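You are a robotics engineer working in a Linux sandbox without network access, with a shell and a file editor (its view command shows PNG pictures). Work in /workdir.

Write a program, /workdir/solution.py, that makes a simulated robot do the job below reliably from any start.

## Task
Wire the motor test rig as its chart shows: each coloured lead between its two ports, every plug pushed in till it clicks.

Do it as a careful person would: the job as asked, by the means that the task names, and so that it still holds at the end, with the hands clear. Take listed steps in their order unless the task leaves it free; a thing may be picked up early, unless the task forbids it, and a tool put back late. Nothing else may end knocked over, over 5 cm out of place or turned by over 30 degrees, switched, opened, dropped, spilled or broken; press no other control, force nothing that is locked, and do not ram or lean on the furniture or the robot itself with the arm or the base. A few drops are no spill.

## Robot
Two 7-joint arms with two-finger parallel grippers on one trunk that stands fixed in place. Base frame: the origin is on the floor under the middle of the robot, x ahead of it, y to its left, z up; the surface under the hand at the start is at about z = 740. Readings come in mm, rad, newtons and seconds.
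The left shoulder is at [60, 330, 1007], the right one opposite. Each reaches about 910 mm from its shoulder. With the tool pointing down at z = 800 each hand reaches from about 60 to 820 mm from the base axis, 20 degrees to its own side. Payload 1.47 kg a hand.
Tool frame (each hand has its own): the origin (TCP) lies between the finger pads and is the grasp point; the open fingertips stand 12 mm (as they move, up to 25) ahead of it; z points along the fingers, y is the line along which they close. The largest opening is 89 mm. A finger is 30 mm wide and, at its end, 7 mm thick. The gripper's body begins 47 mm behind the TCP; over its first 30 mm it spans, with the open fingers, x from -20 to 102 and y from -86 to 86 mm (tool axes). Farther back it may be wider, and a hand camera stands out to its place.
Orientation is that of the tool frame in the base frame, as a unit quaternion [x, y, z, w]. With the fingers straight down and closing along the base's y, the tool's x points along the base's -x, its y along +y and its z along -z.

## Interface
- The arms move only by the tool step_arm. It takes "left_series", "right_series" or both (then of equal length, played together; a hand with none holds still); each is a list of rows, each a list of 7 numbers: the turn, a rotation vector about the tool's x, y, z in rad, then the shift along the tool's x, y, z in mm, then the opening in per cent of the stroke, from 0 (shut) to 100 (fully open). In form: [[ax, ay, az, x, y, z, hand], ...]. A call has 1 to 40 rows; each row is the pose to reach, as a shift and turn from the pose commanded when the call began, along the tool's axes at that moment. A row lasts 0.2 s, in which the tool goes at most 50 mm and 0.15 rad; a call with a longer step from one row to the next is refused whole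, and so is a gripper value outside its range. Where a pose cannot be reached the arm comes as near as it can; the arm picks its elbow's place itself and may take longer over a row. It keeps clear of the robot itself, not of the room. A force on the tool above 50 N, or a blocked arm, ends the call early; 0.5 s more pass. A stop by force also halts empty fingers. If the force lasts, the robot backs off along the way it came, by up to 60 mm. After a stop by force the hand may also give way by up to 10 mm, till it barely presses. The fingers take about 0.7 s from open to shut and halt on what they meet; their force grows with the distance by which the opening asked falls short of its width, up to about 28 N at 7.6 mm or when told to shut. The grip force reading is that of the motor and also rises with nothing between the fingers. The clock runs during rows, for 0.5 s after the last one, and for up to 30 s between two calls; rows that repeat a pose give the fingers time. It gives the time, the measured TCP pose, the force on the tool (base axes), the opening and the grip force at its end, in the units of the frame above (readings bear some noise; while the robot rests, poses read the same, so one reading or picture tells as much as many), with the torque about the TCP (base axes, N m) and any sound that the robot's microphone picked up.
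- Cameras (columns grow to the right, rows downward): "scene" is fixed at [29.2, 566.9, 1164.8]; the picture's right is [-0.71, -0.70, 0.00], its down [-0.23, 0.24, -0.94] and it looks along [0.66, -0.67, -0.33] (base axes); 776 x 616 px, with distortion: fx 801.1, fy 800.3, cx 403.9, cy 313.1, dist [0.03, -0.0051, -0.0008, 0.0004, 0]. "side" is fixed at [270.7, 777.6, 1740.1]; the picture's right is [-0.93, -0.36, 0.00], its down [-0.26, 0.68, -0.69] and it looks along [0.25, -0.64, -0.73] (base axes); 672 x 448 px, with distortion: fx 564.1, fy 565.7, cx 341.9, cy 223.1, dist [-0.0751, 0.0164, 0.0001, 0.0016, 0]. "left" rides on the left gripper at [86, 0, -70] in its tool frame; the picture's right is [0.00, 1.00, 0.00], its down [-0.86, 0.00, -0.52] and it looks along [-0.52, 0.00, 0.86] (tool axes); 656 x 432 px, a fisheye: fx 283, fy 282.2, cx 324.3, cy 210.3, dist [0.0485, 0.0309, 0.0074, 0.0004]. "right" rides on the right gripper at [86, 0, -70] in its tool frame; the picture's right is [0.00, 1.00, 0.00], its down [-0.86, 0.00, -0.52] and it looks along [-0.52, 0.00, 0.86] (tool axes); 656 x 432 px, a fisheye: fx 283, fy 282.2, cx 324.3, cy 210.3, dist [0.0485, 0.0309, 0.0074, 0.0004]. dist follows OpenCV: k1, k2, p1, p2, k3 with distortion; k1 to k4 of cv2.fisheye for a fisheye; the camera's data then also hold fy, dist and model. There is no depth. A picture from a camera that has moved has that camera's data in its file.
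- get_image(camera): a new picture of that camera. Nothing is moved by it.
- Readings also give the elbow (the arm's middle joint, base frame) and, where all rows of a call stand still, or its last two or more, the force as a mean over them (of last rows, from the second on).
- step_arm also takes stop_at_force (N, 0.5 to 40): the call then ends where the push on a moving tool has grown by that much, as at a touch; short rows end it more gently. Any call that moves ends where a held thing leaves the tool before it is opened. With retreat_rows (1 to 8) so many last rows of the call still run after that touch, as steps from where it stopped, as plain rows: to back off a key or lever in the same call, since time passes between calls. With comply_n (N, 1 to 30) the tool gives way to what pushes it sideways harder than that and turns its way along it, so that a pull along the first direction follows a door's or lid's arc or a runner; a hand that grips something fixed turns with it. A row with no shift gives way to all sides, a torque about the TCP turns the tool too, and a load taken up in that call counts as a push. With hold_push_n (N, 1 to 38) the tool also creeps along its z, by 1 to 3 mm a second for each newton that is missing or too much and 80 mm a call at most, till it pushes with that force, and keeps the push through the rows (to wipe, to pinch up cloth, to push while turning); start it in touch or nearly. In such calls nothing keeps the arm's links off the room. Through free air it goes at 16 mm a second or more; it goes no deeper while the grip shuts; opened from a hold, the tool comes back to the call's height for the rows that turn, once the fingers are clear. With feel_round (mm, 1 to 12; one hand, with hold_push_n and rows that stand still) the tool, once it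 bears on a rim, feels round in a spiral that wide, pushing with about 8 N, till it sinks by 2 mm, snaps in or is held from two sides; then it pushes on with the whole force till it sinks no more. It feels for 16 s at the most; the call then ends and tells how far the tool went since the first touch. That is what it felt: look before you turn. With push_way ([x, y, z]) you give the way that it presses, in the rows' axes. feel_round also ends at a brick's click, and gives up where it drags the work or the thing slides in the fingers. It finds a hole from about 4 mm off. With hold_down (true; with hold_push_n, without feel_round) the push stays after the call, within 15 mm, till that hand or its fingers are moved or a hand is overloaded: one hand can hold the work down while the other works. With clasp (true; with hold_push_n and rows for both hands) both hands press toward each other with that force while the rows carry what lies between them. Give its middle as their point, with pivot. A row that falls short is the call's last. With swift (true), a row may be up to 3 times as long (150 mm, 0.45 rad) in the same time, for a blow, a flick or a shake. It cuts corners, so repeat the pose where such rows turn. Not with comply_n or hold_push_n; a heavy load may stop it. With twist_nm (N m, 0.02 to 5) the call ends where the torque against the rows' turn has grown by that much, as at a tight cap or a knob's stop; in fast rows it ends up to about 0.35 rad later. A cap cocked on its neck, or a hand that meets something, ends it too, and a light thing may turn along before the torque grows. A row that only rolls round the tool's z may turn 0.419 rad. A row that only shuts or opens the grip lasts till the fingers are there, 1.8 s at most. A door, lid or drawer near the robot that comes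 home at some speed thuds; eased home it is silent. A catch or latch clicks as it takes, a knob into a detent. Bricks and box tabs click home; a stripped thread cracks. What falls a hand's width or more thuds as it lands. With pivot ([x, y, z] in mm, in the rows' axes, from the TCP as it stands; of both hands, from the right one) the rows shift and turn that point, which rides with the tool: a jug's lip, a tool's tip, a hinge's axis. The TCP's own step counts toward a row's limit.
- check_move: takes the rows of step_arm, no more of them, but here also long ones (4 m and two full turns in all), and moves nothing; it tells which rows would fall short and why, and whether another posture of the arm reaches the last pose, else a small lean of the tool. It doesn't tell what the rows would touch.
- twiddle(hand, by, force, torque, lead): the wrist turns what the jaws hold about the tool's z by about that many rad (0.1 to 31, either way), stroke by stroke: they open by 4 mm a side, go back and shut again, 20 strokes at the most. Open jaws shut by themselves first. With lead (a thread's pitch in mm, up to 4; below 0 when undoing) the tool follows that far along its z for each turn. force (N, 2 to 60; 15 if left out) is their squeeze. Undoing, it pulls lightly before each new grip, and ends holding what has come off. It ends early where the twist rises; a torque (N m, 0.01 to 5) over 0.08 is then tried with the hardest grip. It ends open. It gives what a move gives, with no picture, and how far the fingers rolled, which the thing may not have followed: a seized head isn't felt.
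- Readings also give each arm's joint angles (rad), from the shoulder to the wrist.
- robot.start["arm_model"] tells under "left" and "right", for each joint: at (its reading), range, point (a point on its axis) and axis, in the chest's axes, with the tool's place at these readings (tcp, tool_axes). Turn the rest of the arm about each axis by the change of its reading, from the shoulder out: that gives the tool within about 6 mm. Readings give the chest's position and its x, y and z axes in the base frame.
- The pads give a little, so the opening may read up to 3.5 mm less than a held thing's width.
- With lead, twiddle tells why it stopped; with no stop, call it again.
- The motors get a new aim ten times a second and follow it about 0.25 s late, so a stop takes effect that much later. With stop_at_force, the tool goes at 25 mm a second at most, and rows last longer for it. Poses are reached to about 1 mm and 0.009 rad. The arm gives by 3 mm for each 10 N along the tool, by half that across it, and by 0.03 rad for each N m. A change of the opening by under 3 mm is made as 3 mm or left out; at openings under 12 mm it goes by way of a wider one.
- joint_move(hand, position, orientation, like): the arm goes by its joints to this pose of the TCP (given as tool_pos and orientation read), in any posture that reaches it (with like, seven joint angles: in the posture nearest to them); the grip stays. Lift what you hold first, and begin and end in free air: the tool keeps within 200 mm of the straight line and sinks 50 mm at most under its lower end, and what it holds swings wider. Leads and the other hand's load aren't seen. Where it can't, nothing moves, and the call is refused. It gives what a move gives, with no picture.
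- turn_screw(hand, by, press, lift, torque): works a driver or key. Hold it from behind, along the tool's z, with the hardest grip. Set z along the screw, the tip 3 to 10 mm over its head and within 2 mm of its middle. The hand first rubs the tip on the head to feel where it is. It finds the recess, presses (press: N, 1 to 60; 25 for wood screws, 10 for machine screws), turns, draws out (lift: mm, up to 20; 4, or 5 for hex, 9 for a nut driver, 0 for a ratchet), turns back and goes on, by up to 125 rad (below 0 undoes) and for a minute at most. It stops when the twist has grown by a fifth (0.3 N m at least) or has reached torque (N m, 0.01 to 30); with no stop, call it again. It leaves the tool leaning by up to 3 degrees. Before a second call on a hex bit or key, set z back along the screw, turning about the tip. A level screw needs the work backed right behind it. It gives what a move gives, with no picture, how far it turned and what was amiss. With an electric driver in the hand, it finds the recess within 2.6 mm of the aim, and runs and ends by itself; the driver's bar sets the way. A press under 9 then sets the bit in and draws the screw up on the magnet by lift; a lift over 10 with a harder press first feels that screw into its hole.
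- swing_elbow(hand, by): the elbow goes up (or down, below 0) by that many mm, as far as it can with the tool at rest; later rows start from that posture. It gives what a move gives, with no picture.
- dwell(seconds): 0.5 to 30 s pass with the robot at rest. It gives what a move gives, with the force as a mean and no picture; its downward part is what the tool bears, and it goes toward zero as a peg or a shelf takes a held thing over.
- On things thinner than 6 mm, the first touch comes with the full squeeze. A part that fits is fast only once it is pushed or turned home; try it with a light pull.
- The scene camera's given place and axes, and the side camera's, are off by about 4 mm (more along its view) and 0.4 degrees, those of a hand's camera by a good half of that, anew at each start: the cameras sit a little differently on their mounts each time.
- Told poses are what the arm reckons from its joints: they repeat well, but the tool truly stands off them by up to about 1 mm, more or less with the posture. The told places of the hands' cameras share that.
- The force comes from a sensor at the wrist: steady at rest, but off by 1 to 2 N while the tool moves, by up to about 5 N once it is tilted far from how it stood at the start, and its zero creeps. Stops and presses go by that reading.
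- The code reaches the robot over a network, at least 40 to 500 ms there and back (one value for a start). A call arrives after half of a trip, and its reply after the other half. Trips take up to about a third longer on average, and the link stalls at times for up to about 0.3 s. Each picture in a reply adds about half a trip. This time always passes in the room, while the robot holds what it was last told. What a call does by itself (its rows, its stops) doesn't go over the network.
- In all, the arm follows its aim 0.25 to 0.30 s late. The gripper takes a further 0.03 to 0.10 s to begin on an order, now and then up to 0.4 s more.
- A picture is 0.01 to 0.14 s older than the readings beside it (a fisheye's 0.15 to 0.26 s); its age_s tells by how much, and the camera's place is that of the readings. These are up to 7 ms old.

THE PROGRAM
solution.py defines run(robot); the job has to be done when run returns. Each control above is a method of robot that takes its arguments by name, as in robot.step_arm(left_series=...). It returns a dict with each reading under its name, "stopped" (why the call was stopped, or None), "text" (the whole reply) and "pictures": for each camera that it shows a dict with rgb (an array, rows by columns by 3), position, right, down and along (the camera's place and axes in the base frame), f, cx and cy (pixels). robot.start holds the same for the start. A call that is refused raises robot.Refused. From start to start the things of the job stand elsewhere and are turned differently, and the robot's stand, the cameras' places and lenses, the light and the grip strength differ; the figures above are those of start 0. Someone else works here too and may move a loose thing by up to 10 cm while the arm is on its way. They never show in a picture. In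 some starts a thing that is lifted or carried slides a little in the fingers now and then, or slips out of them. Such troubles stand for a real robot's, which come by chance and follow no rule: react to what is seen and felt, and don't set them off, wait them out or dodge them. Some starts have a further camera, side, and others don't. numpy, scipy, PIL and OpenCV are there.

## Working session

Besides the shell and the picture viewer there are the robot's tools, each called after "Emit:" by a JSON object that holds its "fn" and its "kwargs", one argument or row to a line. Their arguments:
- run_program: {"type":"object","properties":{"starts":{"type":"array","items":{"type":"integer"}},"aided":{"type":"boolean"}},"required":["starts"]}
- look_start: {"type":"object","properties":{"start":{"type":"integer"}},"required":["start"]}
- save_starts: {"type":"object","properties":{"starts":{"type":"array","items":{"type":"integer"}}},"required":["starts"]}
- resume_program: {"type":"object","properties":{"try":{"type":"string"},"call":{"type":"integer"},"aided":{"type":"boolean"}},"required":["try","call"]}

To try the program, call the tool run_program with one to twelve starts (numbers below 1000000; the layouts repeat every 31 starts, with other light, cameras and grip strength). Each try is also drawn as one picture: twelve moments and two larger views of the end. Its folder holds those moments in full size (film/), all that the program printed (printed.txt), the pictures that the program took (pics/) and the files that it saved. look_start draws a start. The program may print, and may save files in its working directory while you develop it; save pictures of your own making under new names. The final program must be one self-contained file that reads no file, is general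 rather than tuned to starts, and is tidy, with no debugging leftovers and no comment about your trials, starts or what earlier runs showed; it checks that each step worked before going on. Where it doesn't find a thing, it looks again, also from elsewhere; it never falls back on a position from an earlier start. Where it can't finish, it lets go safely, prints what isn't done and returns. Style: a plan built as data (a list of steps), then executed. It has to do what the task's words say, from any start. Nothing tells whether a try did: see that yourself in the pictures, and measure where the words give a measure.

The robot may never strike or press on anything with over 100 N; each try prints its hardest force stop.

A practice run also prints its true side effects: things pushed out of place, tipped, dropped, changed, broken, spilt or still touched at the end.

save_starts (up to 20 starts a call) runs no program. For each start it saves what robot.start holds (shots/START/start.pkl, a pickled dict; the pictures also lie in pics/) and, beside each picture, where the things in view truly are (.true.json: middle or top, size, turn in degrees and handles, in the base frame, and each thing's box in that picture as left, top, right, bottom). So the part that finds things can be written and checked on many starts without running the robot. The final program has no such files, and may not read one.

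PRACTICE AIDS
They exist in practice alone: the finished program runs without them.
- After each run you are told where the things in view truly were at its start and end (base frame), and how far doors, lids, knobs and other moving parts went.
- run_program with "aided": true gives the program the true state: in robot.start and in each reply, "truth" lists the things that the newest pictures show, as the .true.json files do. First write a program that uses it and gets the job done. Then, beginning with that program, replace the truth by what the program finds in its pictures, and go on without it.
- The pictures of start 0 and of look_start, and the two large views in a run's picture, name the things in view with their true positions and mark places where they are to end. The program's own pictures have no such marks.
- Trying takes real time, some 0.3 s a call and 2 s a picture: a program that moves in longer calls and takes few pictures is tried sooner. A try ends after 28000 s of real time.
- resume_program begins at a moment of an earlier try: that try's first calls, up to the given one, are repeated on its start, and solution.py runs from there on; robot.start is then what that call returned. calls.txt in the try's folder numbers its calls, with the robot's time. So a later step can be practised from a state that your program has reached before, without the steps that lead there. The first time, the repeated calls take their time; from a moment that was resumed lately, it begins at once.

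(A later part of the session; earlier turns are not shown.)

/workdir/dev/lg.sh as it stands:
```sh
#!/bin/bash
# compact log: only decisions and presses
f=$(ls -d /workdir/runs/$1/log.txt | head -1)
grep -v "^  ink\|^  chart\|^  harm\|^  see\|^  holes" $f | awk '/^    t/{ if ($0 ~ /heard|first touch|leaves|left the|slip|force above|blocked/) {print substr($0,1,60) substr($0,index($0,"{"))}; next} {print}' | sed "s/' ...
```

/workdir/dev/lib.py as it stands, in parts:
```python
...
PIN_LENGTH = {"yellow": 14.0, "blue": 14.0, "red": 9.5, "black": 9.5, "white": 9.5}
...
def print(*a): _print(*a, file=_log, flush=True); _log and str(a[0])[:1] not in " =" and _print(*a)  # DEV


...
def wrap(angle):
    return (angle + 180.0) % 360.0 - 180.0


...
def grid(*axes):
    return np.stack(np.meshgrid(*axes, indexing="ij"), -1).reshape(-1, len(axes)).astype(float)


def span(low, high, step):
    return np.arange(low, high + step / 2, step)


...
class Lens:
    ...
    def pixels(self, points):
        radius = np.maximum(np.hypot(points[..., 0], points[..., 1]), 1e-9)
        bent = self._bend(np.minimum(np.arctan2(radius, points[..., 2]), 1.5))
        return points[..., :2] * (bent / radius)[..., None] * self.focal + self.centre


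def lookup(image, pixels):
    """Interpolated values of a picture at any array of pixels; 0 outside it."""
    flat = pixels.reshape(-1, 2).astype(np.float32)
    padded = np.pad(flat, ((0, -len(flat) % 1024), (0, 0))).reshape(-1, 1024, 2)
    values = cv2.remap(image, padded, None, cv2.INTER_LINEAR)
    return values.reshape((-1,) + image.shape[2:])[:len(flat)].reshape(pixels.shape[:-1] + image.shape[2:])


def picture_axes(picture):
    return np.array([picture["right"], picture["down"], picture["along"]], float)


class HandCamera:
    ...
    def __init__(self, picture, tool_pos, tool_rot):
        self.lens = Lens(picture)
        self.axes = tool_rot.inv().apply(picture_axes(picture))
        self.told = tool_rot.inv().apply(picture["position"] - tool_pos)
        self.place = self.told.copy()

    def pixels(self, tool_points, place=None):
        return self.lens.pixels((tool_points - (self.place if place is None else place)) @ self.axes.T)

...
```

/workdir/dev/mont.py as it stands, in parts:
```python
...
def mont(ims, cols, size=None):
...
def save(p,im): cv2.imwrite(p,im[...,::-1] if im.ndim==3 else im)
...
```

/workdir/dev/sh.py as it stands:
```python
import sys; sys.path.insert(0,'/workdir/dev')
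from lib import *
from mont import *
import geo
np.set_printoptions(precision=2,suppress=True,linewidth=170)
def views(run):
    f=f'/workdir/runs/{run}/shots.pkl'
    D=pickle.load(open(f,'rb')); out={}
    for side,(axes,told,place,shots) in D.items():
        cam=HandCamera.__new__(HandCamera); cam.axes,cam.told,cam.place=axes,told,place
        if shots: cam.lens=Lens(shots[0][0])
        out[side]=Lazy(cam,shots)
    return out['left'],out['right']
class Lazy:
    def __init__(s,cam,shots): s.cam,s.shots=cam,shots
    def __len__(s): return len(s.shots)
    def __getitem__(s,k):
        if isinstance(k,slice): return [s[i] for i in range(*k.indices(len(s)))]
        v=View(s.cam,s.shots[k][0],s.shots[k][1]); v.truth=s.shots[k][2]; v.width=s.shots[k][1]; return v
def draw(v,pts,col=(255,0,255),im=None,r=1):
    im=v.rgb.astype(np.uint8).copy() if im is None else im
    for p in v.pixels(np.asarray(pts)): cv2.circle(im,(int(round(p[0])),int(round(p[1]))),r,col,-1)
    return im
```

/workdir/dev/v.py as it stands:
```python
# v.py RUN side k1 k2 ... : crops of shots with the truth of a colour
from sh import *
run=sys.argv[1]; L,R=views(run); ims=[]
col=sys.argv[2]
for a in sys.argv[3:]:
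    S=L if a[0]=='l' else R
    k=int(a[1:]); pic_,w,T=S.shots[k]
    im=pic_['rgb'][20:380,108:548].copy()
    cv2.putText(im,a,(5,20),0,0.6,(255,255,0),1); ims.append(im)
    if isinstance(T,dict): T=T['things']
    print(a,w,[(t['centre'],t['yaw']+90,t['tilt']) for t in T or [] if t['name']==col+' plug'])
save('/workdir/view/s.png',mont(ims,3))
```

View /workdir/view/s.png

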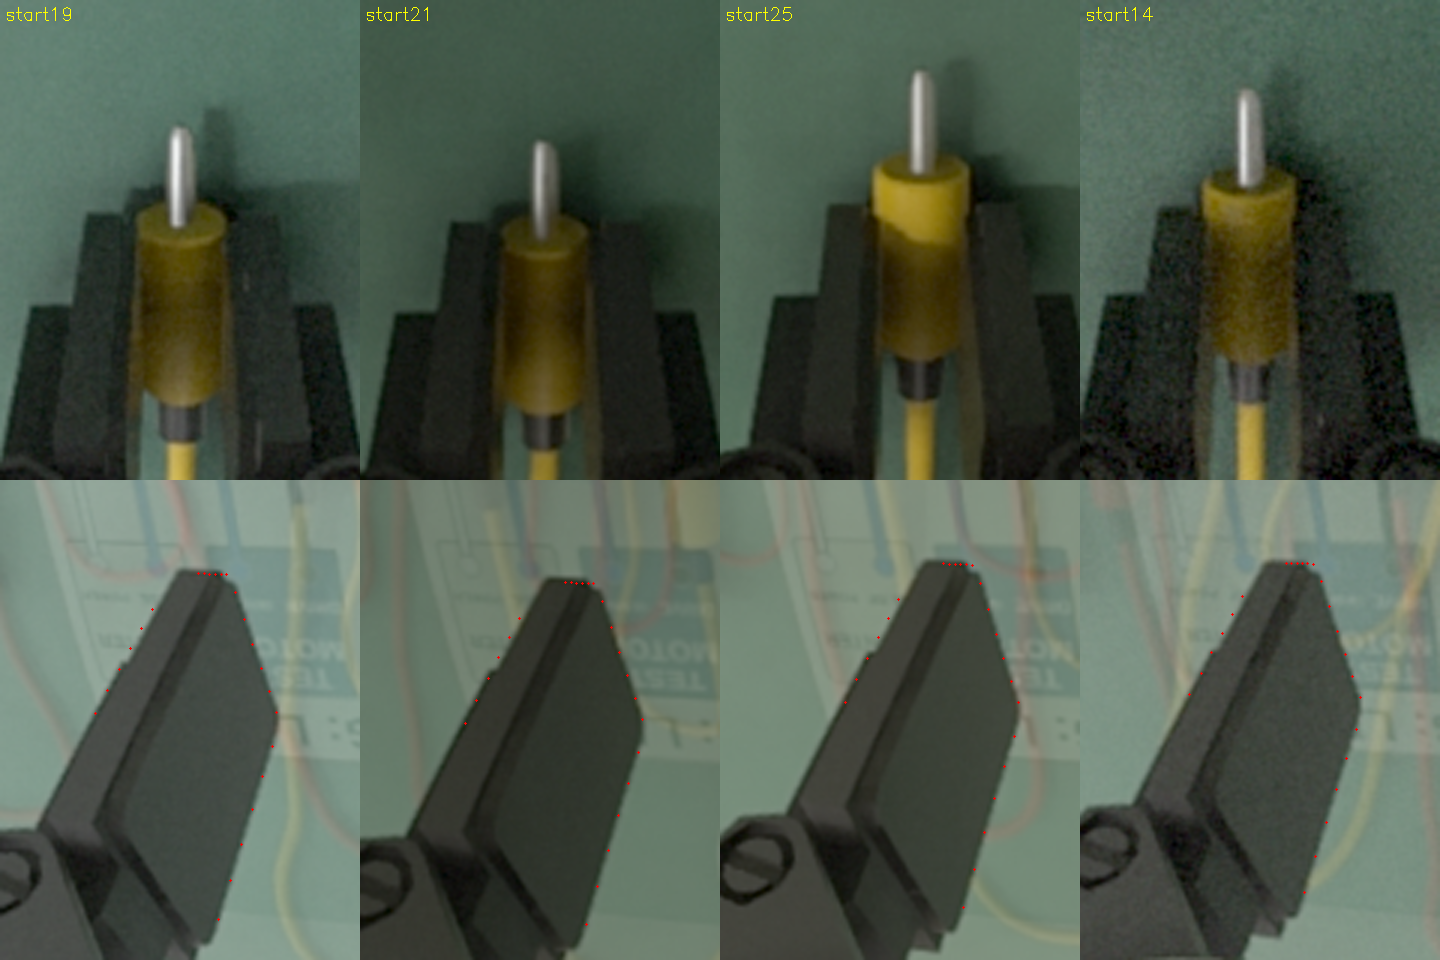

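```bash
cd /workdir/dev; cat > b10.py <<'E'
from sh import *
import sys
a=np.array([np.cos(np.radians(10)),0,np.sin(np.radians(10))])
rows=[]
for run in sys.argv[1:]:
  ims=[]
  for i,S in enumerate(views(run)):
    out=[]
    for k in range(len(S)):
        pic,w,T=S.shots[k]
        if w>20: continue
        tool_axes=picture_axes(pic).T@S.cam.axes; tool_pos=pic['position']-tool_axes@S.cam.told
        if tool_pos[2]>780: continue
        T=T['things'] if isinstance(T,dict) else T
        t=min([t for t in T if t['name'].endswith('plug')],key=lambda t:np.linalg.norm(t['centre']-tool_pos)); c=t['name'].split()[0]
        g=grid(span(40,-25,-0.33),span(-9,9,0.33)); P=np.array([3.65,0,22.5])+g[:,:1]*a+g[:,1:]*np.array([0,1,0])
        im=lookup(pic['rgb'],S.cam.pixels(P)).reshape(-1,55,3)
        im=(255*(im/255)**0.6).astype(np.uint8).copy()
        for s in (14,14+PIN_LENGTH[c]): im[int((40-s)/0.33),:8]=(255,0,255)
        im[:,0]=255*i
        ims.append(im)
  im=np.hstack((ims+[np.zeros_like(ims[0])]*12)[:12]); cv2.putText(im,run[9:],(2,190),0,0.6,(255,255,0),1); rows.append(im)
save('/workdir/view/s.png',mont(rows,2))
E
python b10.py 009_start{2,9,14,17,19,21,25,27} 008_start0 008_start11
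```

```text
Traceback (most recent call last):
  File "/workdir/dev/b10.py", line 17, in <module>
    im=lookup(pic['rgb'],S.cam.pixels(P)).reshape(-1,55,3)
ValueError: cannot reshape array of size 33264 into shape (55,3)
```

View /workdir/view/s.png

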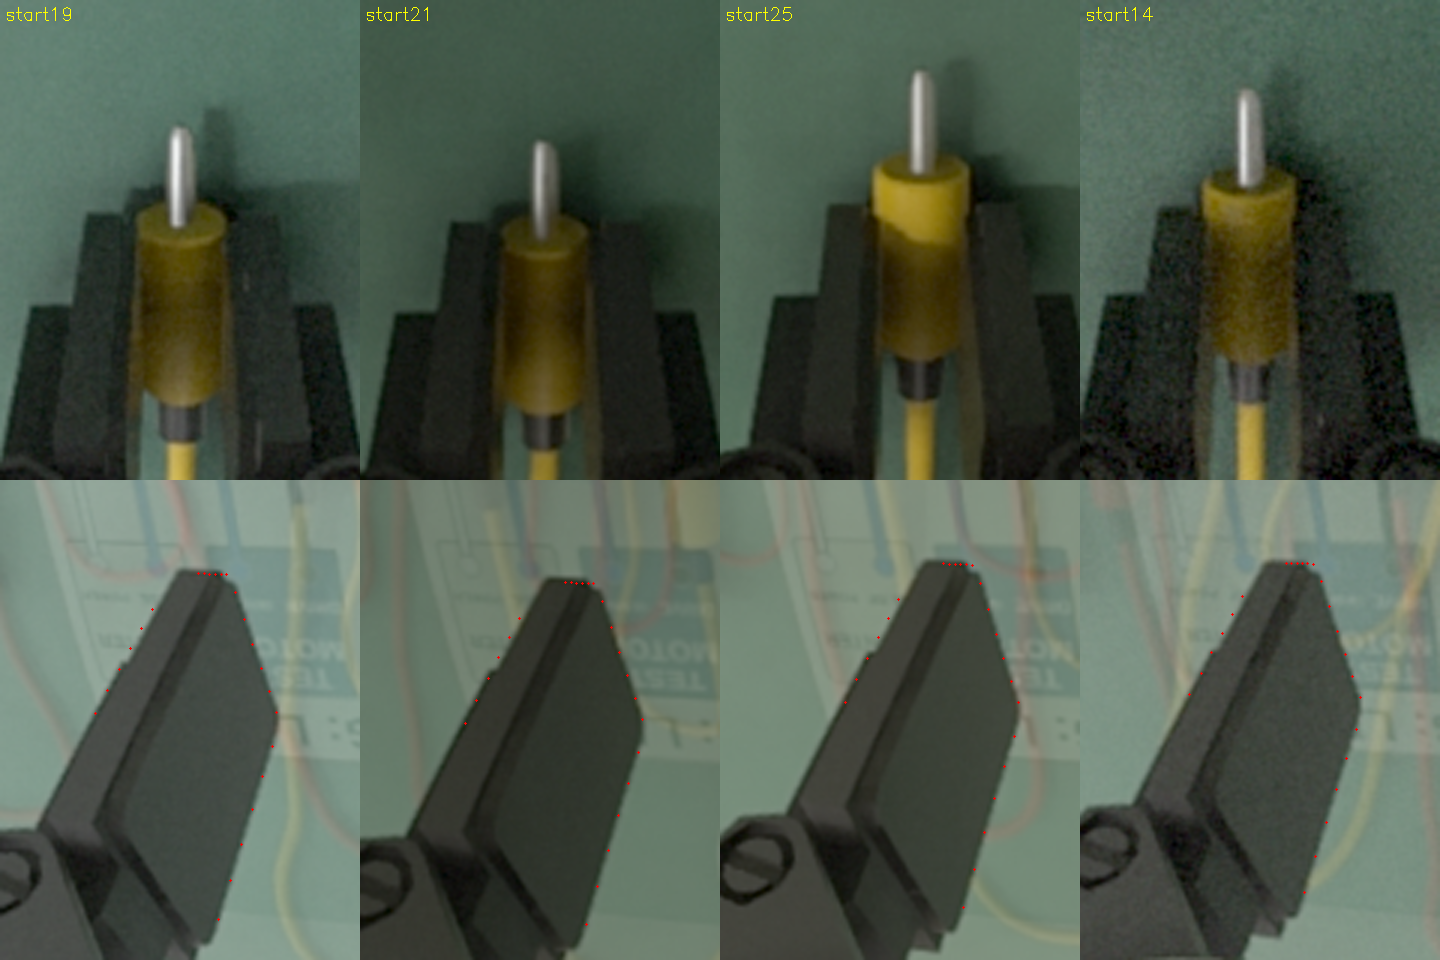

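```bash
cd /workdir/dev; sed -i 's/reshape(-1,55,3)/reshape(-1,56,3)/' b10.py; python b10.py 009_start{2,9,14,17,19,21,25,27} 008_start0 008_start11
```

```text
(no output)
```

View /workdir/view/s.png

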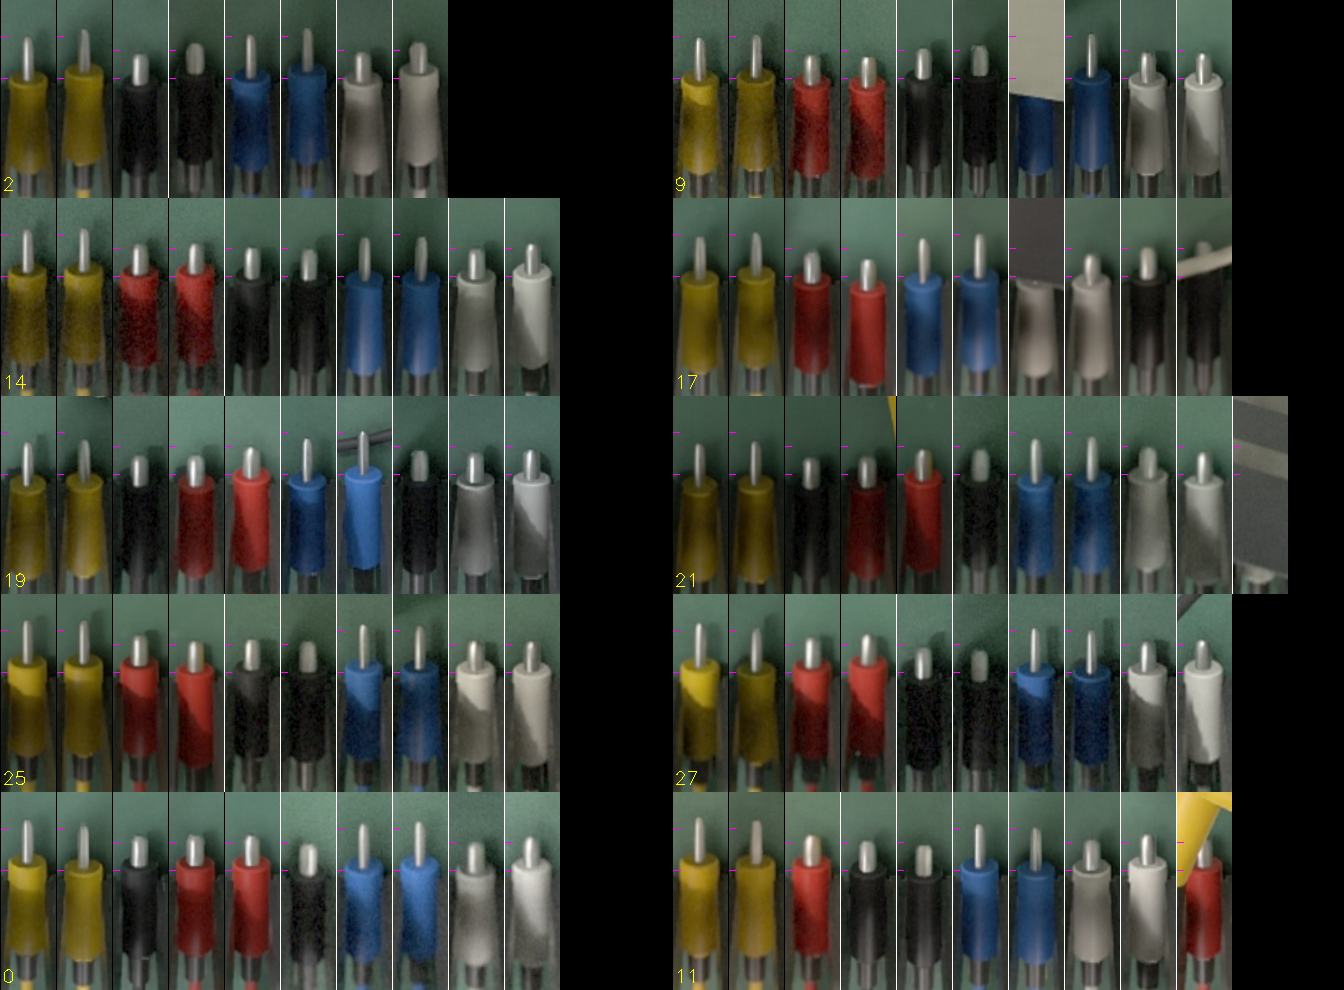

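```bash
cd /workdir; cat runs/009_*/log.txt | grep "^    t" | sed 's/.*gap-\?[0-9]* //' | sed 's/{.*//' | sort | uniq -c | sort -rn; grep -ho "'heard': '[^']*'" runs/009_*/log.txt | sort | uniq -c; cd dev; cat > b11.py <<'E'
from sh import *
import sys
for run in sys.argv[1:]:
  for i,S in enumerate(views(run)):
    prev=None;out=[]
    for k in range(len(S)):
        pic,w,T=S.shots[k]
        if w>20 or T is None: continue
        tool_axes=picture_axes(pic).T@S.cam.axes; tool_pos=pic['position']-tool_axes@S.cam.told
        T=T['things'] if isinstance(T,dict) else T
        t=min([t for t in T if t['name'].endswith('plug')],key=lambda t:np.linalg.norm(t['centre']-tool_pos))
        P=np.r_[tool_axes.T@(np.array(t['centre'])-tool_pos),t['tilt'],wrap(t['yaw']+90-np.degrees(np.arctan2(tool_axes[1,0],tool_axes[0,0])))]
        if tool_pos[2]<780: prev=P
        elif prev is not None:
            d=P-prev
            if abs(d[[0,2]]).max()>2.2 or abs(d[3:]).max()>2.5: out.append((k,t['name'][:3],d.round(1).tolist()))
    print(run,'lr'[i],out)
E
python b11.py 009_start{2,9,14,17,19,21,25,27} 008_start0 008_start11
```

```text
   2006  
     92  the force on the tool changed by as much as was asked; the commanded pose now lies on the 
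     87  it sank and bears again, or is held from two sides; the commanded pose is now the measure 
     77 'heard': 'snap'
009_start2 l []
009_start2 r []
009_start9 l []
009_start9 r []
009_start14 l [(22, 'red', [-0.3, -1.4, 0.7, 4.0, -0.7])]
009_start14 r []
009_start17 l []
009_start17 r []
009_start19 l []
009_start19 r []
009_start21 l []
009_start21 r []
009_start25 l []
009_start25 r []
009_start27 l []
009_start27 r []
008_start0 l []
008_start0 r []
008_start11 l []
008_start11 r []
```

```bash
cd /workdir; for s in 9 14 17 25 27; do echo "#### $s"; dev/lg.sh 009_start$s | grep -v "^  port\|^  press\|'snap'\|^== s\|^== f" | cut -c1-120; done
```

```text
#### 9
  ('yellow', 'black', 'blue', 'white', 'red')
== wire ['yellow']
  next yellow plug at (642, 55, 746), yaw 9 m0.73 r30 l5 port 0 
  next yellow plug at (653, 2, 746), yaw -28 m0.70 r30 l9 port 1 
== wire ['black']
  next black plug at (624, -154, 746), yaw -5 m0.57 r30 r5 port 3 unable
  tug at 16 open 22 move [30.  0.  0.] gap 30 to black plug at (594, -150, 746), yaw -5 m0.00
  next black plug at (595, -149, 746), yaw -13 m0.74 r30 r6 port 3 
  next black plug at (611, -188, 746), yaw -49 m0.81 r30 r10 port 6 
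== wire ['blue']
  next blue plug at (663, -320, 746), yaw 9 m0.74 r30 r14 port 7 
  next blue plug at (673, -372, 746), yaw -25 m0.73 r30 r18 port 8 
    t270 r [ 678.6 -261.6  797.8] y-0 w12.0 F[-0.6 -0.4  0.7{went: [5.6, -0.3, -0.9]}
    t288 r [ 679.1 -261.9  797.8] y0 w12.0 F[-7.8 -0.4  4.5]{went: [0.4, -0.2, -0.2]}
    t321 r [ 677.6 -261.   799.4] y-0 w12.0 F[-9.1 -3.1  4. {went: [0.5, 0.2, -0.3]}
    t353 r [ 677.6 -260.8  799.1] y-0 w12.0 F[-6.7 -3.2  3.2{went: [0.3, 0.5, -0.3]}
    t387 r [ 677.7 -260.8  799.3] y-0 w12.0 F[-8.2 -4.4  2.5{went: [0.3, 0.3, -0.1]}
    t420 r [ 678.9 -261.3  799. ] y-0 w12.0 F[-7.6 -2.3  3.1{went: [0.9, -0.1, -0.2]}
    t453 r [ 679.7 -261.4  799.4] y0 w12.0 F[-7.9 -3.4  3.4]{went: [1.3, 0.4, 0.0]}
== wire ['white']
  next white plug at (635, -91, 746), yaw 19 m0.71 r30 r34 port 9 
  next white plug at (627, -21, 746), yaw 46 m0.61 r10 r40 port 5 
  tug at 32 open 14 move [40. 20.  0.] gap 29 to white plug at (587, -41, 746), yaw 46 m0.00
  next white plug at (586, -26, 746), yaw 55 m0.70 r30 r41 port 5 
    t590 r [ 682.  -101.1  806.4] y0 w12.5 F[-6.9  3.3 -4.2]{went: [3.9, 0.5, 7.6]}
    t607 r [ 682.8 -101.5  806.1] y0 w12.0 F[-9.2  1.5  1.1]{went: [0.7, -0.6, -0.2]}
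    t641 r [ 677.8 -101.1  799.8] y-0 w12.0 F[-9.9 -4.5  4.5{went: [1.4, 0.3, -0.1]}
    t674 r [ 678.3 -101.4  799.2] y-0 w12.0 F[-8.5 -4.1  3.7{went: [0.5, 0.2, -0.2]}
== wire ['red']
  next red plug at (646, 144, 746), yaw 23 m0.74 r10 l13 port 4 
  tug at 16 open 18 move [ 30. -10.   0.] gap 22 to red plug at (622, 123, 746), yaw 23 m0.00
  next red plug at (623, 125, 746), yaw 25 m0.73 r30 l14 port 4 
  next red plug at (627, 196, 746), yaw 45 m0.77 r30 l18 port 2 
    t814 l [682.1  43.6 800.4] y-0 w12.5 F[-5.3  1.  -2.5] q{went: [2.4, -0.2, 0.2]}
    t831 l [683.   43.9 800.2] y-0 w12.0 F[-7.6  1.8  0.7] q{went: [1.0, 0.0, -0.1]}
== inspect []
== withdraw []
All five leads are plugged in as the chart shows.
#### 14
  ('yellow', 'black', 'blue', 'white', 'red')
== wire ['yellow']
  next yellow plug at (635, 117, 746), yaw -19 m0.69 r30 l5 port 0 
  next yellow plug at (617, 62, 746), yaw -21 m0.70 r30 l9 port 1 
== wire ['black']
  next black plug at (606, -116, 746), yaw 21 m0.56 r30 r5 port 3 
    t142 r [680.9  51.6 800.8] y0 w12.5 F[-3.9  3.1 -4.2] q[{went: [2.9, -0.3, 0.6]}
    t159 r [681.2  54.5 800.2] y1 w12.5 F[-4.8 -1.7  2.4] q[{went: [0.4, 2.9, -0.5]}
  next black plug at (650, -175, 746), yaw -22 m0.80 r30 r9 port 6 unable
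  tug at 16 open 22 move [50. 30.  0.] gap 28 to black plug at (617, -127, 746), yaw -22 m0.00
  next black plug at (615, -131, 746), yaw -26 m0.81 r19 r10 port 6 
== wire ['blue']
  next blue plug at (621, -236, 746), yaw -80 m0.73 r30 r14 port 7 
  next blue plug at (578, -254, 746), yaw -76 m0.74 r30 r18 port 8 
== wire ['white']
  next white plug at (604, -41, 746), yaw -8 m0.75 r30 r22 port 9 
  next white plug at (657, 19, 746), yaw 62 m0.72 r30 r27 port 5 
Trying again: the fingers met something beside the white plug at (657, 19, 746), yaw 62 m0.72
  next white plug at (657, 19, 746), yaw 62 m0.72 r30 r28 port 5 
Trying again: the fingers met something beside the white plug at (657, 19, 746), yaw 62 m0.72
  next white plug at (657, 19, 746), yaw 62 m0.73 r30 r29 port 5 
  tug at 24 open 22 move [30.  0.  0.] gap 35 to white plug at (641, -7, 746), yaw 62 m0.00
  next white plug at (644, -9, 746), yaw 59 m0.72 r30 r30 port 5 
== wire ['red']
  next red plug at (599, 164, 746), yaw 2 m0.73 r18 l15 port 4 
  next red plug at (606, 219, 746), yaw 27 m0.73 r20 l20 port 2 
    t532 l [678.4  94.1 800.7] y1 w12.5 F[-7.   7.7  2.4] q[{went: [2.4, -1.2, 1.9]}
    t549 l [679.1  96.1 802.5] y1 w12.0 F[-8.1  2.  -2.6] q[{went: [0.6, 2.0, 1.8]}
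    t582 l [678.4  94.7 799.5] y-0 w12.0 F[-5.5  1.1  0.8] q{went: [1.6, -0.2, -0.1]}
== inspect []
== withdraw []
All five leads are plugged in as the chart shows.
#### 17
  ('yellow', 'blue', 'white', 'red', 'black')
== wire ['yellow']
  next yellow plug at (639, 103, 746), yaw -30 m0.68 r30 l5 port 0 
  next yellow plug at (612, 55, 746), yaw -40 m0.70 r30 l9 port 1 
== wire ['blue']
  next blue plug at (610, -210, 746), yaw 31 m0.71 r30 r5 port 7 
  next blue plug at (642, -256, 746), yaw -12 m0.69 r30 r9 port 8 
== wire ['white']
  next white plug at (662, -68, 746), yaw 10 m0.75 r30 r13 port 9 
  next white plug at (652, -14, 746), yaw 26 m0.71 r30 r18 port 5 
== wire ['red']
  next red plug at (661, 196, 746), yaw -1 m0.76 r10 l13 port 4 unable
  tug at 152 open 22 move [100.  50.   0.] gap 32 to red plug at (603, 291, 746), yaw -1 m0.00
  next red plug at (581, 216, 746), yaw -34 m0.74 r10 l14 port 4 
  next red plug at (581, 216, 746), yaw -33 m0.75 r10 l15 port 4 
  tug at 16 open 20 move [50. 10.  0.] gap 31 to red plug at (544, 251, 746), yaw -33 m0.00
  next red plug at (547, 254, 746), yaw -20 m0.74 r21 l16 port 4 
  next red plug at (575, 252, 746), yaw 66 m0.77 r30 l20 port 2 
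    t332 l [683.7  94.8 798.9] y-0 w12.0 F[-0.9  0.3 -0.4] q{went: [3.1, 0.0, 0.1]}
    t350 l [683.9  94.4 799. ] y-0 w12.0 F[-4.6 -1.7 -0.5] q{went: [0.1, -0.3, 0.0]}
    t381 l [681.4  94.2 799.6] y-0 w12.0 F[-5.9 -0.6 -0.9] q{went: [0.5, -0.4, 0.1]}
    t412 l [681.2  94.3 799.2] y-0 w12.0 F[-5.3  0.1  0.7] q{went: [0.2, -0.2, -0.1]}
    t442 l [682.7  94.6 799.4] y-0 w12.0 F[-5.9  0.1 -1.8] q{went: [1.6, -0.3, -0.1]}
== wire ['black']
  next black plug at (572, -76, 746), yaw -22 m0.62 r10 l32 port 6 unable
  next black plug at (571, -76, 746), yaw -21 m0.64 r10 r22 port 6 
  tug at 48 open 16 move [40. 20.  0.] gap 30 to black plug at (541, -42, 746), yaw -21 m0.00
  next black plug at (541, -41, 746), yaw -25 m0.80 r30 r23 port 3 
  next black plug at (554, -86, 746), yaw -56 m0.78 r30 r27 port 6 
    t567 r [ 678.8 -111.1  798.1] y0 w12.0 F[-4.4  4.6  1.1]{went: [2.9, -0.9, -0.9]}
== inspect []
== withdraw []
All five leads are plugged in as the chart shows.
#### 25
  ('yellow', 'black', 'blue', 'white', 'red')
== wire ['yellow']
  next yellow plug at (625, 133, 746), yaw 3 m0.70 r30 l5 port 0 
  next yellow plug at (629, 78, 746), yaw -22 m0.69 r30 l9 port 1 
== wire ['black']
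  next black plug at (548, -113, 746), yaw 17 m0.50 r15 r5 port 3 
  tug at 64 open 20 move [ 40. -20.   0.] gap 30 to black plug at (515, -143, 746), yaw 17 m0.00
  next black plug at (514, -140, 746), yaw 16 m0.52 r25 r6 port 3 
  next black plug at (575, -157, 746), yaw -62 m0.82 r30 r10 port 6 
== wire ['blue']
  next blue plug at (646, -270, 746), yaw 30 m0.71 r30 r14 port 7 
  next blue plug at (676, -314, 746), yaw -18 m0.72 r30 r18 port 8 
== wire ['white']
  next white plug at (641, -36, 746), yaw 30 m0.69 r30 r22 port 9 
  next white plug at (642, 29, 746), yaw 66 m0.71 r16 r27 port 5 
  tug at 16 open 22 move [ 30. -10.   0.] gap 33 to white plug at (638, -3, 746), yaw 66 m0.00
  next white plug at (638, -4, 746), yaw 62 m0.71 r30 r28 port 5 
== wire ['red']
  next red plug at (664, 226, 746), yaw -1 m0.74 r20 l13 port 4 unable
  tug at 16 open 17 move [30. 10.  0.] gap 27 to red plug at (635, 237, 746), yaw -1 m0.00
  next red plug at (635, 238, 746), yaw 4 m0.73 r30 l14 port 4 
  next red plug at (654, 261, 746), yaw 48 m0.73 r30 l19 port 2 
    t507 l [678.8  93.7 799.9] y1 w12.0 F[-6.6  8.5 -0.6] q[{went: [2.1, -0.9, 0.0]}
    t524 l [678.8  96.8 799.3] y1 w12.0 F[-7.9  1.4  6.7] q[{went: [0.0, 2.9, -0.7]}
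    t561 l [676.3  94.7 800. ] y-0 w12.4 F[-5.7 -1.6 -0.1] q{went: [1.9, -0.3, 0.0]}
== inspect []
== withdraw []
All five leads are plugged in as the chart shows.
#### 27
  ('yellow', 'black', 'blue', 'white', 'red')
== wire ['yellow']
  next yellow plug at (618, 57, 746), yaw 22 m0.67 r30 l5 port 0 
    t60 l [682.6 155.3 798.7] y-0 w12.0 F[ 3.  -1.3 -1.1] q[{went: [13.5, 1.5, -0.1]}
    t77 l [683.8 154.4 798.6] y-0 w12.0 F[-5.4 -1.1  2.3] q[{went: [1.0, -0.5, 0.0]}
  next yellow plug at (642, 8, 746), yaw -28 m0.67 r30 l11 port 1 
== wire ['black']
  next black plug at (596, -148, 746), yaw -24 m0.78 r30 r5 port 3 
  next black plug at (569, -202, 746), yaw -48 m0.80 r30 r9 port 6 
== wire ['blue']
  next blue plug at (640, -283, 746), yaw 9 m0.69 r30 r13 port 7 
  next blue plug at (650, -337, 746), yaw -17 m0.72 r30 r17 port 8 
== wire ['white']
  next white plug at (628, -93, 746), yaw 19 m0.65 r30 r21 port 9 
  next white plug at (611, -49, 746), yaw 66 m0.73 r30 r26 port 5 
    t335 r [ 679.2 -102.2  798.7] y0 w12.0 F[-7.3  3.3 -1.6]{went: [2.7, -0.1, -0.5]}
    t352 r [ 681.5 -102.7  798.9] y-0 w12.0 F[-9.1  2.3  1.5{went: [2.2, -0.4, 0.0]}
== wire ['red']
  next red plug at (658, 124, 746), yaw 10 m0.70 r30 l15 port 4 unable
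  tug at 16 open 22 move [50. 10.  0.] gap 27 to red plug at (607, 126, 746), yaw 10 m0.00
  next red plug at (608, 125, 746), yaw 16 m0.72 r27 l16 port 4 
  next red plug at (652, 179, 746), yaw 34 m0.72 r24 l21 port 2 unable
  tug at 16 open 20 move [50. 10.  0.] gap 31 to red plug at (606, 158, 746), yaw 34 m0.00
  next red plug at (606, 159, 746), yaw 37 m0.72 r30 l22 port 2 
== inspect []
== withdraw []
All five leads are plugged in as the chart shows.
```

```bash
cd /workdir; grep -A6 "next white plug at (657, 19" runs/009_start14/log.txt | cut -c1-90 | head -8
cat > solution.py <<'E'
import numpy as np
from scipy.spatial.transform import Rotation
def run(robot):
    s=robot.start
    side='left' if s['left_grip_width']<20 else 'right'
    def show(tag,r): print(tag,'t%.1f'%r['t'],r[side+'_tool_pos'],Rotation.from_quat(r[side+'_orientation']).as_euler('ZXY',degrees=True).round(1).tolist(),r[side+'_contact_force'],r[side+'_grip_width'],(r['stopped'] or '')[:80],r.get('heard'))
    show('start',s)
    R=Rotation.from_quat(s[side+'_orientation']).inv()
    way=R.apply([1,0,0]).tolist()
    def step(rows,**k): return robot.step_arm(**{side+'_series':rows},**k)
    Z=[0,0,0,0,0,0,0]
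    show('4',step([Z]*6,hold_push_n=4,push_way=way))
    show('10',step([Z]*6,hold_push_n=10,push_way=way))
    show('zero',step([Z]))
    show('open',step([[0,0,0,0,0,0,22]]))
    show('back',step([[0,0,0,*R.apply([-10.*k,0,0]).tolist(),22] for k in (1,2,3.2)]))
    show('shut',step([Z]))
    robot.get_image(camera=side)
    for f in (22,38):
        show('push %d'%f,step([Z]*8,hold_push_n=f,push_way=way,**({'comply_n':3} if side=='right' else {})))
    robot.get_image(camera=side)
    show('zero',step([Z]))
    show('open',step([[0,0,0,0,0,0,22]]))
E
```

```text
  next white plug at (657, 19, 746), yaw 62 m0.72 r30 r27 port 5 
    t374 r [653.1  11.5 850. ] y62 w88.8 F[-0.1 -0.3  0. ] q[-0.  -0.7] gap157  
    t376 r [653.3  11.9 829.9] y62 w12.8 F[ 0.1 -0.3 -0.1] q[-0.  -0.7] gap159  
    t377 r [653.   12.  782.7] y62 w12.8 F[ 0.  -0.1  0.1] q[ 0.  -0.7] gap164  
    t378 r [652.9  11.9 782.6] y62 w23.5 F[-0.1 -0.4  0.1] q[ 0.  -0.7] gap164  
    t380 r [653.2  12.5 772. ] y62 w23.5 F[-1.  -0.3  0.7] q[ 0.  -0.7] gap166  the force 
Trying again: the fingers met something beside the white plug at (657, 19, 746), yaw 62 m0
--
```

Emit:
{"fn": "resume_program", "kwargs": {
  "try": "009_start21",
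  "call": 80
}}

```text
start 21: the program ran to its end; ended at 177 s after 12 calls; force stops 0; side effects: none; picture: runs/013_start21/film.png
truly, at the start (base frame, mm): yellow lead middle [496.0, 110.0, 744.0]; yellow plug middle [611.0, 134.0, 746.0], turned -86.0 degrees; yellow plug middle [595.0, 81.0, 747.0], turned -85.0 degrees; red lead middle [540.0, 271.0, 743.0]; red plug middle [649.0, 279.0, 746.0], turned -101.0 degrees; red plug middle [639.0, 224.0, 746.0], turned -101.0 degrees; black lead middle [513.0, -151.0, 743.0]; black plug middle [613.0, -105.0, 746.0], turned -80.0 degrees; black plug middle [623.0, -160.0, 746.0], turned -80.0 degrees; blue lead middle [511.0, -261.0, 743.0]; blue plug middle [608.0, -204.0, 746.0], turned -74.0 degrees; blue plug middle [623.0, -258.0, 746.0], turned -74.0 degrees; white lead middle [529.0, 34.0, 744.0]; white plug middle [633.0, 3.0, 746.0], turned -118.0 degrees; white plug middle [610.0, -40.0, 746.0], turned -123.0 degrees; saddle middle [512.0, 415.0, 769.0], turned -90.0 degrees
truly, at the end (base frame, mm): yellow lead middle [584.0, 174.0, 759.0]; yellow plug middle [693.0, 205.0, 778.0], turned -90.0 degrees; yellow plug middle [686.0, 138.0, 777.0], turned -89.0 degrees; red lead middle [540.0, 271.0, 743.0]; red plug middle [649.0, 279.0, 746.0], turned -101.0 degrees; red plug middle [639.0, 224.0, 746.0], turned -101.0 degrees; black lead middle [513.0, -151.0, 743.0]; black plug middle [613.0, -105.0, 746.0], turned -80.0 degrees; black plug middle [623.0, -160.0, 746.0], turned -80.0 degrees; blue lead middle [511.0, -261.0, 743.0]; blue plug middle [608.0, -204.0, 746.0], turned -74.0 degrees; blue plug middle [623.0, -258.0, 746.0], turned -74.0 degrees;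 white lead middle [575.0, 79.0, 745.0]; white plug middle [640.0, 5.0, 746.0], turned -155.0 degrees; white plug middle [608.0, -33.0, 746.0], turned -150.0 degrees; saddle middle [512.0, 415.0, 769.0], turned -90.0 degrees
start t160.5 [667.8, 137.3, 799.3] [179.9, -0.1, -170.0] [0.5, 0.3, -0.3] 12.0  None
4 t162.3 [674.8, 137.8, 799.6] [-180.0, -0.2, -170.2] [-6.1, 2.3, 2.3] 12.0  None
10 t164.2 [680.8, 138.9, 799.9] [-180.0, -0.3, -170.2] [-8.0, 2.9, 3.1] 12.0  None
zero t165.1 [680.8, 138.9, 799.9] [-180.0, -0.3, -170.2] [-7.9, 2.9, 3.0] 12.0  None
open t166.5 [680.8, 138.9, 799.9] [-180.0, -0.3, -170.2] [0.4, 0.4, -0.1] 19.2  None
back t167.8 [651.5, 137.5, 799.0] [179.6, 0.1, -170.0] [0.5, 0.4, -0.3] 19.2  None
shut t169.2 [650.8, 137.1, 800.5] [179.6, 0.1, -170.0] [-3.0, 1.1, 2.9] 0.0  None
push 22 t171.7 [651.4, 137.0, 800.4] [179.7, -0.3, -171.2] [-22.4, 4.4, 10.1] 0.0  None
push 38 t174.0 [652.1, 136.9, 800.3] [179.6, -0.5, -172.2] [-38.4, 7.1, 16.9] 0.0  None
zero t175.1 [652.2, 136.8, 800.3] [179.6, -0.5, -172.2] [-38.4, 7.0, 16.9] 0.0  None
open t177.2 [651.9, 136.5, 800.2] [179.6, -0.6, -172.4] [0.3, 0.3, -0.1] 20.0  None
```

Emit:
{"fn": "resume_program", "kwargs": {
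  "try": "009_start19",
  "call": 160
}}

```text
start 19: the program ran to its end; ended at 350 s after 12 calls; force stops 0; side effects: rig black lead b is still touched; picture: runs/014_start19/film.png
truly, at the start (base frame, mm): yellow lead middle [500.0, 79.0, 743.0]; yellow plug middle [611.0, 89.0, 746.0], turned -99.0 degrees; yellow plug middle [602.0, 34.0, 746.0], turned -99.0 degrees; red lead middle [552.0, 217.0, 743.0]; red plug middle [645.0, 275.0, 746.0], turned -73.0 degrees; red plug middle [662.0, 221.0, 746.0], turned -73.0 degrees; black lead middle [503.0, -113.0, 743.0]; black plug middle [610.0, -92.0, 746.0], turned -93.0 degrees; black plug middle [606.0, -147.0, 746.0], turned -87.0 degrees; blue lead middle [424.0, -183.0, 744.0]; blue plug middle [511.0, -104.0, 746.0], turned -63.0 degrees; blue plug middle [541.0, -195.0, 746.0], turned -79.0 degrees; white lead middle [538.0, -30.0, 743.0]; white plug middle [644.0, -2.0, 746.0], turned -90.0 degrees; white plug middle [644.0, -58.0, 746.0], turned -90.0 degrees
truly, at the end (base frame, mm): yellow lead middle [585.0, 172.0, 762.0]; yellow plug middle [691.0, 205.0, 778.0], turned -90.0 degrees; yellow plug middle [692.0, 138.0, 778.0], turned -90.0 degrees; red lead middle [552.0, 217.0, 743.0]; red plug middle [645.0, 275.0, 746.0], turned -73.0 degrees; red plug middle [662.0, 221.0, 746.0], turned -73.0 degrees; black lead middle [590.0, -28.0, 758.0]; black plug middle [689.0, 52.0, 778.0], turned -89.0 degrees; black plug middle [687.0, -110.0, 775.0], turned -92.0 degrees; blue lead middle [587.0, -187.0, 760.0]; blue plug middle [693.0, -155.0, 778.0], turned -90.0 degrees; blue plug middle [693.0, -212.0, 778.0], turned -90.0 degrees; white lead middle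 [538.0, -30.0, 743.0]; white plug middle [644.0, -2.0, 746.0], turned -90.0 degrees; white plug middle [644.0, -58.0, 746.0], turned -90.0 degrees; saddle middle [512.0, 415.0, 769.0], turned -90.0 degrees
start t330.2 [669.1, -111.3, 799.5] [-180.0, -0.1, -169.7] [0.1, 0.0, -0.5] 12.4  None
4 t332.4 [677.5, -110.7, 799.9] [180.0, 0.0, -169.9] [-4.3, -0.6, 1.6] 12.4  None
10 t334.6 [679.6, -110.6, 799.8] [-180.0, 0.0, -170.2] [-9.5, -1.7, 3.7] 12.4  None
zero t335.8 [679.6, -110.6, 799.7] [-180.0, 0.0, -170.2] [-9.7, -1.8, 3.8] 12.4  None
open t337.6 [679.6, -110.6, 799.7] [-180.0, 0.0, -170.2] [0.4, -0.4, -0.1] 19.2  None
back t339.2 [652.0, -111.5, 799.5] [179.9, -0.0, -170.1] [0.5, 0.0, 0.1] 19.2  None
shut t340.9 [651.6, -111.1, 799.3] [-180.0, -0.3, -169.8] [0.0, 0.4, -0.1] 7.6  None
push 22 t344.2 [654.7, -109.9, 794.3] [180.0, 0.2, -171.9] [-21.1, -1.5, 1.2] 7.6  None
push 38 t346.8 [656.7, -109.3, 792.9] [179.3, 0.9, -176.1] [-38.0, -2.9, 4.6] 7.6  None
zero t348.7 [656.8, -109.3, 792.9] [179.3, 0.9, -176.2] [-37.4, -2.7, 4.3] 7.6  None
open t350.1 [656.8, -108.9, 791.6] [179.3, 0.8, -176.4] [-34.2, -1.4, 1.5] 19.7  None
```

```bash
cd /workdir; cat > solution.py <<'E'
import numpy as np
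from scipy.spatial.transform import Rotation
def run(robot):
    s=robot.start
    side='left' if s['left_grip_width']<20 else 'right'
    def show(tag,r): print(tag,'t%.1f'%r['t'],r[side+'_tool_pos'],Rotation.from_quat(r[side+'_orientation']).as_euler('ZXY',degrees=True).round(1).tolist(),r[side+'_contact_force'],r[side+'_grip_width'],(r['stopped'] or '')[:80],r.get('heard'))
    show('start',s)
    R=Rotation.from_quat(s[side+'_orientation']).inv()
    way=R.apply([1,0,0]).tolist()
    def step(rows,**k): return robot.step_arm(**{side+'_series':rows},**k)
    Z=[0,0,0,0,0,0,0]
    for f in (4,22,38):
        show('push %d'%f,step([Z]*6,hold_push_n=f,push_way=way))
    if side=='right':
        show('relax',step([Z]*6,hold_push_n=3,push_way=way))
    show('open',step([[0,0,0,0,0,0,22]]*2))
    show('zero',step([[0,0,0,0,0,0,22]]*2))
    show('up',step([[0,0,0,*R.apply([0,0,10.*k]).tolist(),22] for k in (1,2,3,4,5,5,5)]))
E
```

```text
(no output)
```

Emit:
{"fn": "resume_program", "kwargs": {
  "try": "009_start21",
  "call": 80
}}

```text
start 21: the program ran to its end; ended at 171 s after 6 calls; force stops 0; side effects: none; picture: runs/015_start21/film.png
truly, at the start (base frame, mm): yellow lead middle [496.0, 110.0, 744.0]; yellow plug middle [611.0, 134.0, 746.0], turned -86.0 degrees; yellow plug middle [595.0, 81.0, 747.0], turned -85.0 degrees; red lead middle [540.0, 271.0, 743.0]; red plug middle [649.0, 279.0, 746.0], turned -101.0 degrees; red plug middle [639.0, 224.0, 746.0], turned -101.0 degrees; black lead middle [513.0, -151.0, 743.0]; black plug middle [613.0, -105.0, 746.0], turned -80.0 degrees; black plug middle [623.0, -160.0, 746.0], turned -80.0 degrees; blue lead middle [511.0, -261.0, 743.0]; blue plug middle [608.0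, -204.0, 746.0], turned -74.0 degrees; blue plug middle [623.0, -258.0, 746.0], turned -74.0 degrees; white lead middle [529.0, 34.0, 744.0]; white plug middle [633.0, 3.0, 746.0], turned -118.0 degrees; white plug middle [610.0, -40.0, 746.0], turned -123.0 degrees; saddle middle [512.0, 415.0, 769.0], turned -90.0 degrees
truly, at the end (base frame, mm): yellow lead middle [586.0, 174.0, 760.0]; yellow plug middle [693.0, 205.0, 778.0], turned -90.0 degrees; yellow plug middle [691.0, 138.0, 779.0], turned -90.0 degrees; red lead middle [540.0, 271.0, 743.0]; red plug middle [649.0, 279.0, 746.0], turned -101.0 degrees; red plug middle [639.0, 224.0, 746.0], turned -101.0 degrees; black lead middle [513.0, -151.0, 743.0]; black plug middle [613.0, -105.0, 746.0], turned -80.0 degrees; black plug middle [623.0, -160.0, 746.0], turned -80.0 degrees; blue lead middle [511.0, -261.0, 743.0]; blue plug middle [608.0, -204.0, 746.0], turned -74.0 degrees; blue plug middle [623.0, -258.0, 746.0], turned -74.0 degrees; white lead middle [576.0, 80.0, 745.0]; white plug middle [640.0, 5.0, 746.0], turned -154.0 degrees; white plug middle [608.0, -33.0, 746.0], turned -151.0 degrees; saddle middle [512.0, 415.0, 769.0], turned -90.0 degrees
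start t160.5 [667.8, 137.3, 799.3] [179.9, -0.1, -170.0] [0.5, 0.3, -0.3] 12.0  None
push 4 t162.3 [674.8, 137.8, 799.6] [-180.0, -0.2, -170.2] [-6.1, 2.3, 2.3] 12.0  None
push 22 t164.2 [683.2, 138.7, 799.6] [-180.0, -0.5, -171.1] [-21.3, 5.3, 7.9] 12.0  None
push 38 t166.1 [686.6, 138.5, 799.1] [-180.0, -0.7, -171.9] [-35.9, 8.0, 13.8] 12.0  None
open t168.2 [686.5, 138.7, 799.0] [-179.8, -0.7, -171.9] [-0.2, 0.6, -0.3] 19.2  None
zero t169.2 [686.5, 138.6, 799.0] [-179.8, -0.7, -171.9] [-0.1, 0.4, -0.3] 19.2  None
up t171.3 [687.1, 135.6, 831.5] [179.8, -0.1, -173.3] [-18.8, 0.5, -12.3] 19.2  None
```

Emit:
{"fn": "resume_program", "kwargs": {
  "try": "009_start19",
  "call": 160
}}

```text
start 19: the program ran to its end; ended at 345 s after 7 calls; force stops 0; side effects: none; picture: runs/016_start19/film.png
truly, at the start (base frame, mm): yellow lead middle [500.0, 79.0, 743.0]; yellow plug middle [611.0, 89.0, 746.0], turned -99.0 degrees; yellow plug middle [602.0, 34.0, 746.0], turned -99.0 degrees; red lead middle [552.0, 217.0, 743.0]; red plug middle [645.0, 275.0, 746.0], turned -73.0 degrees; red plug middle [662.0, 221.0, 746.0], turned -73.0 degrees; black lead middle [503.0, -113.0, 743.0]; black plug middle [610.0, -92.0, 746.0], turned -93.0 degrees; black plug middle [606.0, -147.0, 746.0], turned -87.0 degrees; blue lead middle [424.0, -183.0, 744.0]; blue plug middle [511.0, -104.0, 746.0], turned -63.0 degrees; blue plug middle [541.0, -195.0, 746.0], turned -79.0 degrees; white lead middle [538.0, -30.0, 743.0]; white plug middle [644.0, -2.0, 746.0], turned -90.0 degrees; white plug middle [644.0, -58.0, 746.0], turned -90.0 degrees
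truly, at the end (base frame, mm): yellow lead middle [585.0, 172.0, 762.0]; yellow plug middle [691.0, 205.0, 778.0], turned -90.0 degrees; yellow plug middle [692.0, 138.0, 778.0], turned -90.0 degrees; red lead middle [552.0, 217.0, 743.0]; red plug middle [645.0, 275.0, 746.0], turned -73.0 degrees; red plug middle [662.0, 221.0, 746.0], turned -73.0 degrees; black lead middle [592.0, -29.0, 760.0]; black plug middle [689.0, 52.0, 778.0], turned -90.0 degrees; black plug middle [691.0, -111.0, 778.0], turned -90.0 degrees; blue lead middle [587.0, -187.0, 760.0]; blue plug middle [693.0, -155.0, 778.0], turned -90.0 degrees; blue plug middle [693.0, -212.0, 778.0], turned -90.0 degrees; white lead middle [538.0, -30.0, 743.0]; white plug middle [644.0, -2.0, 746.0], turned -90.0 degrees; white plug middle [644.0, -58.0, 746.0], turned -90.0 degrees; saddle middle [512.0, 415.0, 769.0], turned -90.0 degrees
start t330.2 [669.1, -111.3, 799.5] [-180.0, -0.1, -169.7] [0.1, 0.0, -0.5] 12.4  None
push 4 t332.4 [677.5, -110.7, 799.9] [180.0, 0.0, -169.9] [-4.3, -0.6, 1.6] 12.4  None
push 22 t334.6 [686.0, -110.6, 798.6] [180.0, 0.1, -170.7] [-15.6, -2.8, 5.0] 12.4  snap
push 38 t336.8 [686.4, -110.6, 799.4] [180.0, 0.3, -171.9] [-38.5, -8.4, 14.8] 12.4  None
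relax t339.0 [685.8, -110.7, 798.7] [-180.0, 0.0, -170.2] [-5.7, -0.3, 0.8] 12.4  None
open t341.1 [685.8, -110.8, 798.8] [180.0, 0.0, -170.4] [0.1, -0.4, 0.2] 19.2  None
zero t342.5 [685.8, -110.7, 798.8] [180.0, 0.0, -170.1] [0.4, -0.2, 0.5] 19.2  None
up t344.9 [688.1, -111.2, 849.6] [-179.9, 0.2, -169.8] [0.7, -0.5, 0.0] 19.2  None
```

```bash
cd /workdir; cp dev/keep_solution.py solution.py; cd dev; python v.py 009_start14 white r27 r28 r30 >/dev/null; cp ../view/s.png ../view/s1.png; python v.py 009_start19 red l19 l23 l24 l25 l26 l27 > /dev/null; python - <<'E'
import cv2,numpy as np
a=cv2.imread('/workdir/view/s1.png');b=cv2.imread('/workdir/view/s.png');cv2.imwrite('/workdir/view/s.png',np.vstack([a,b]))
E
```

```text
(no output)
```

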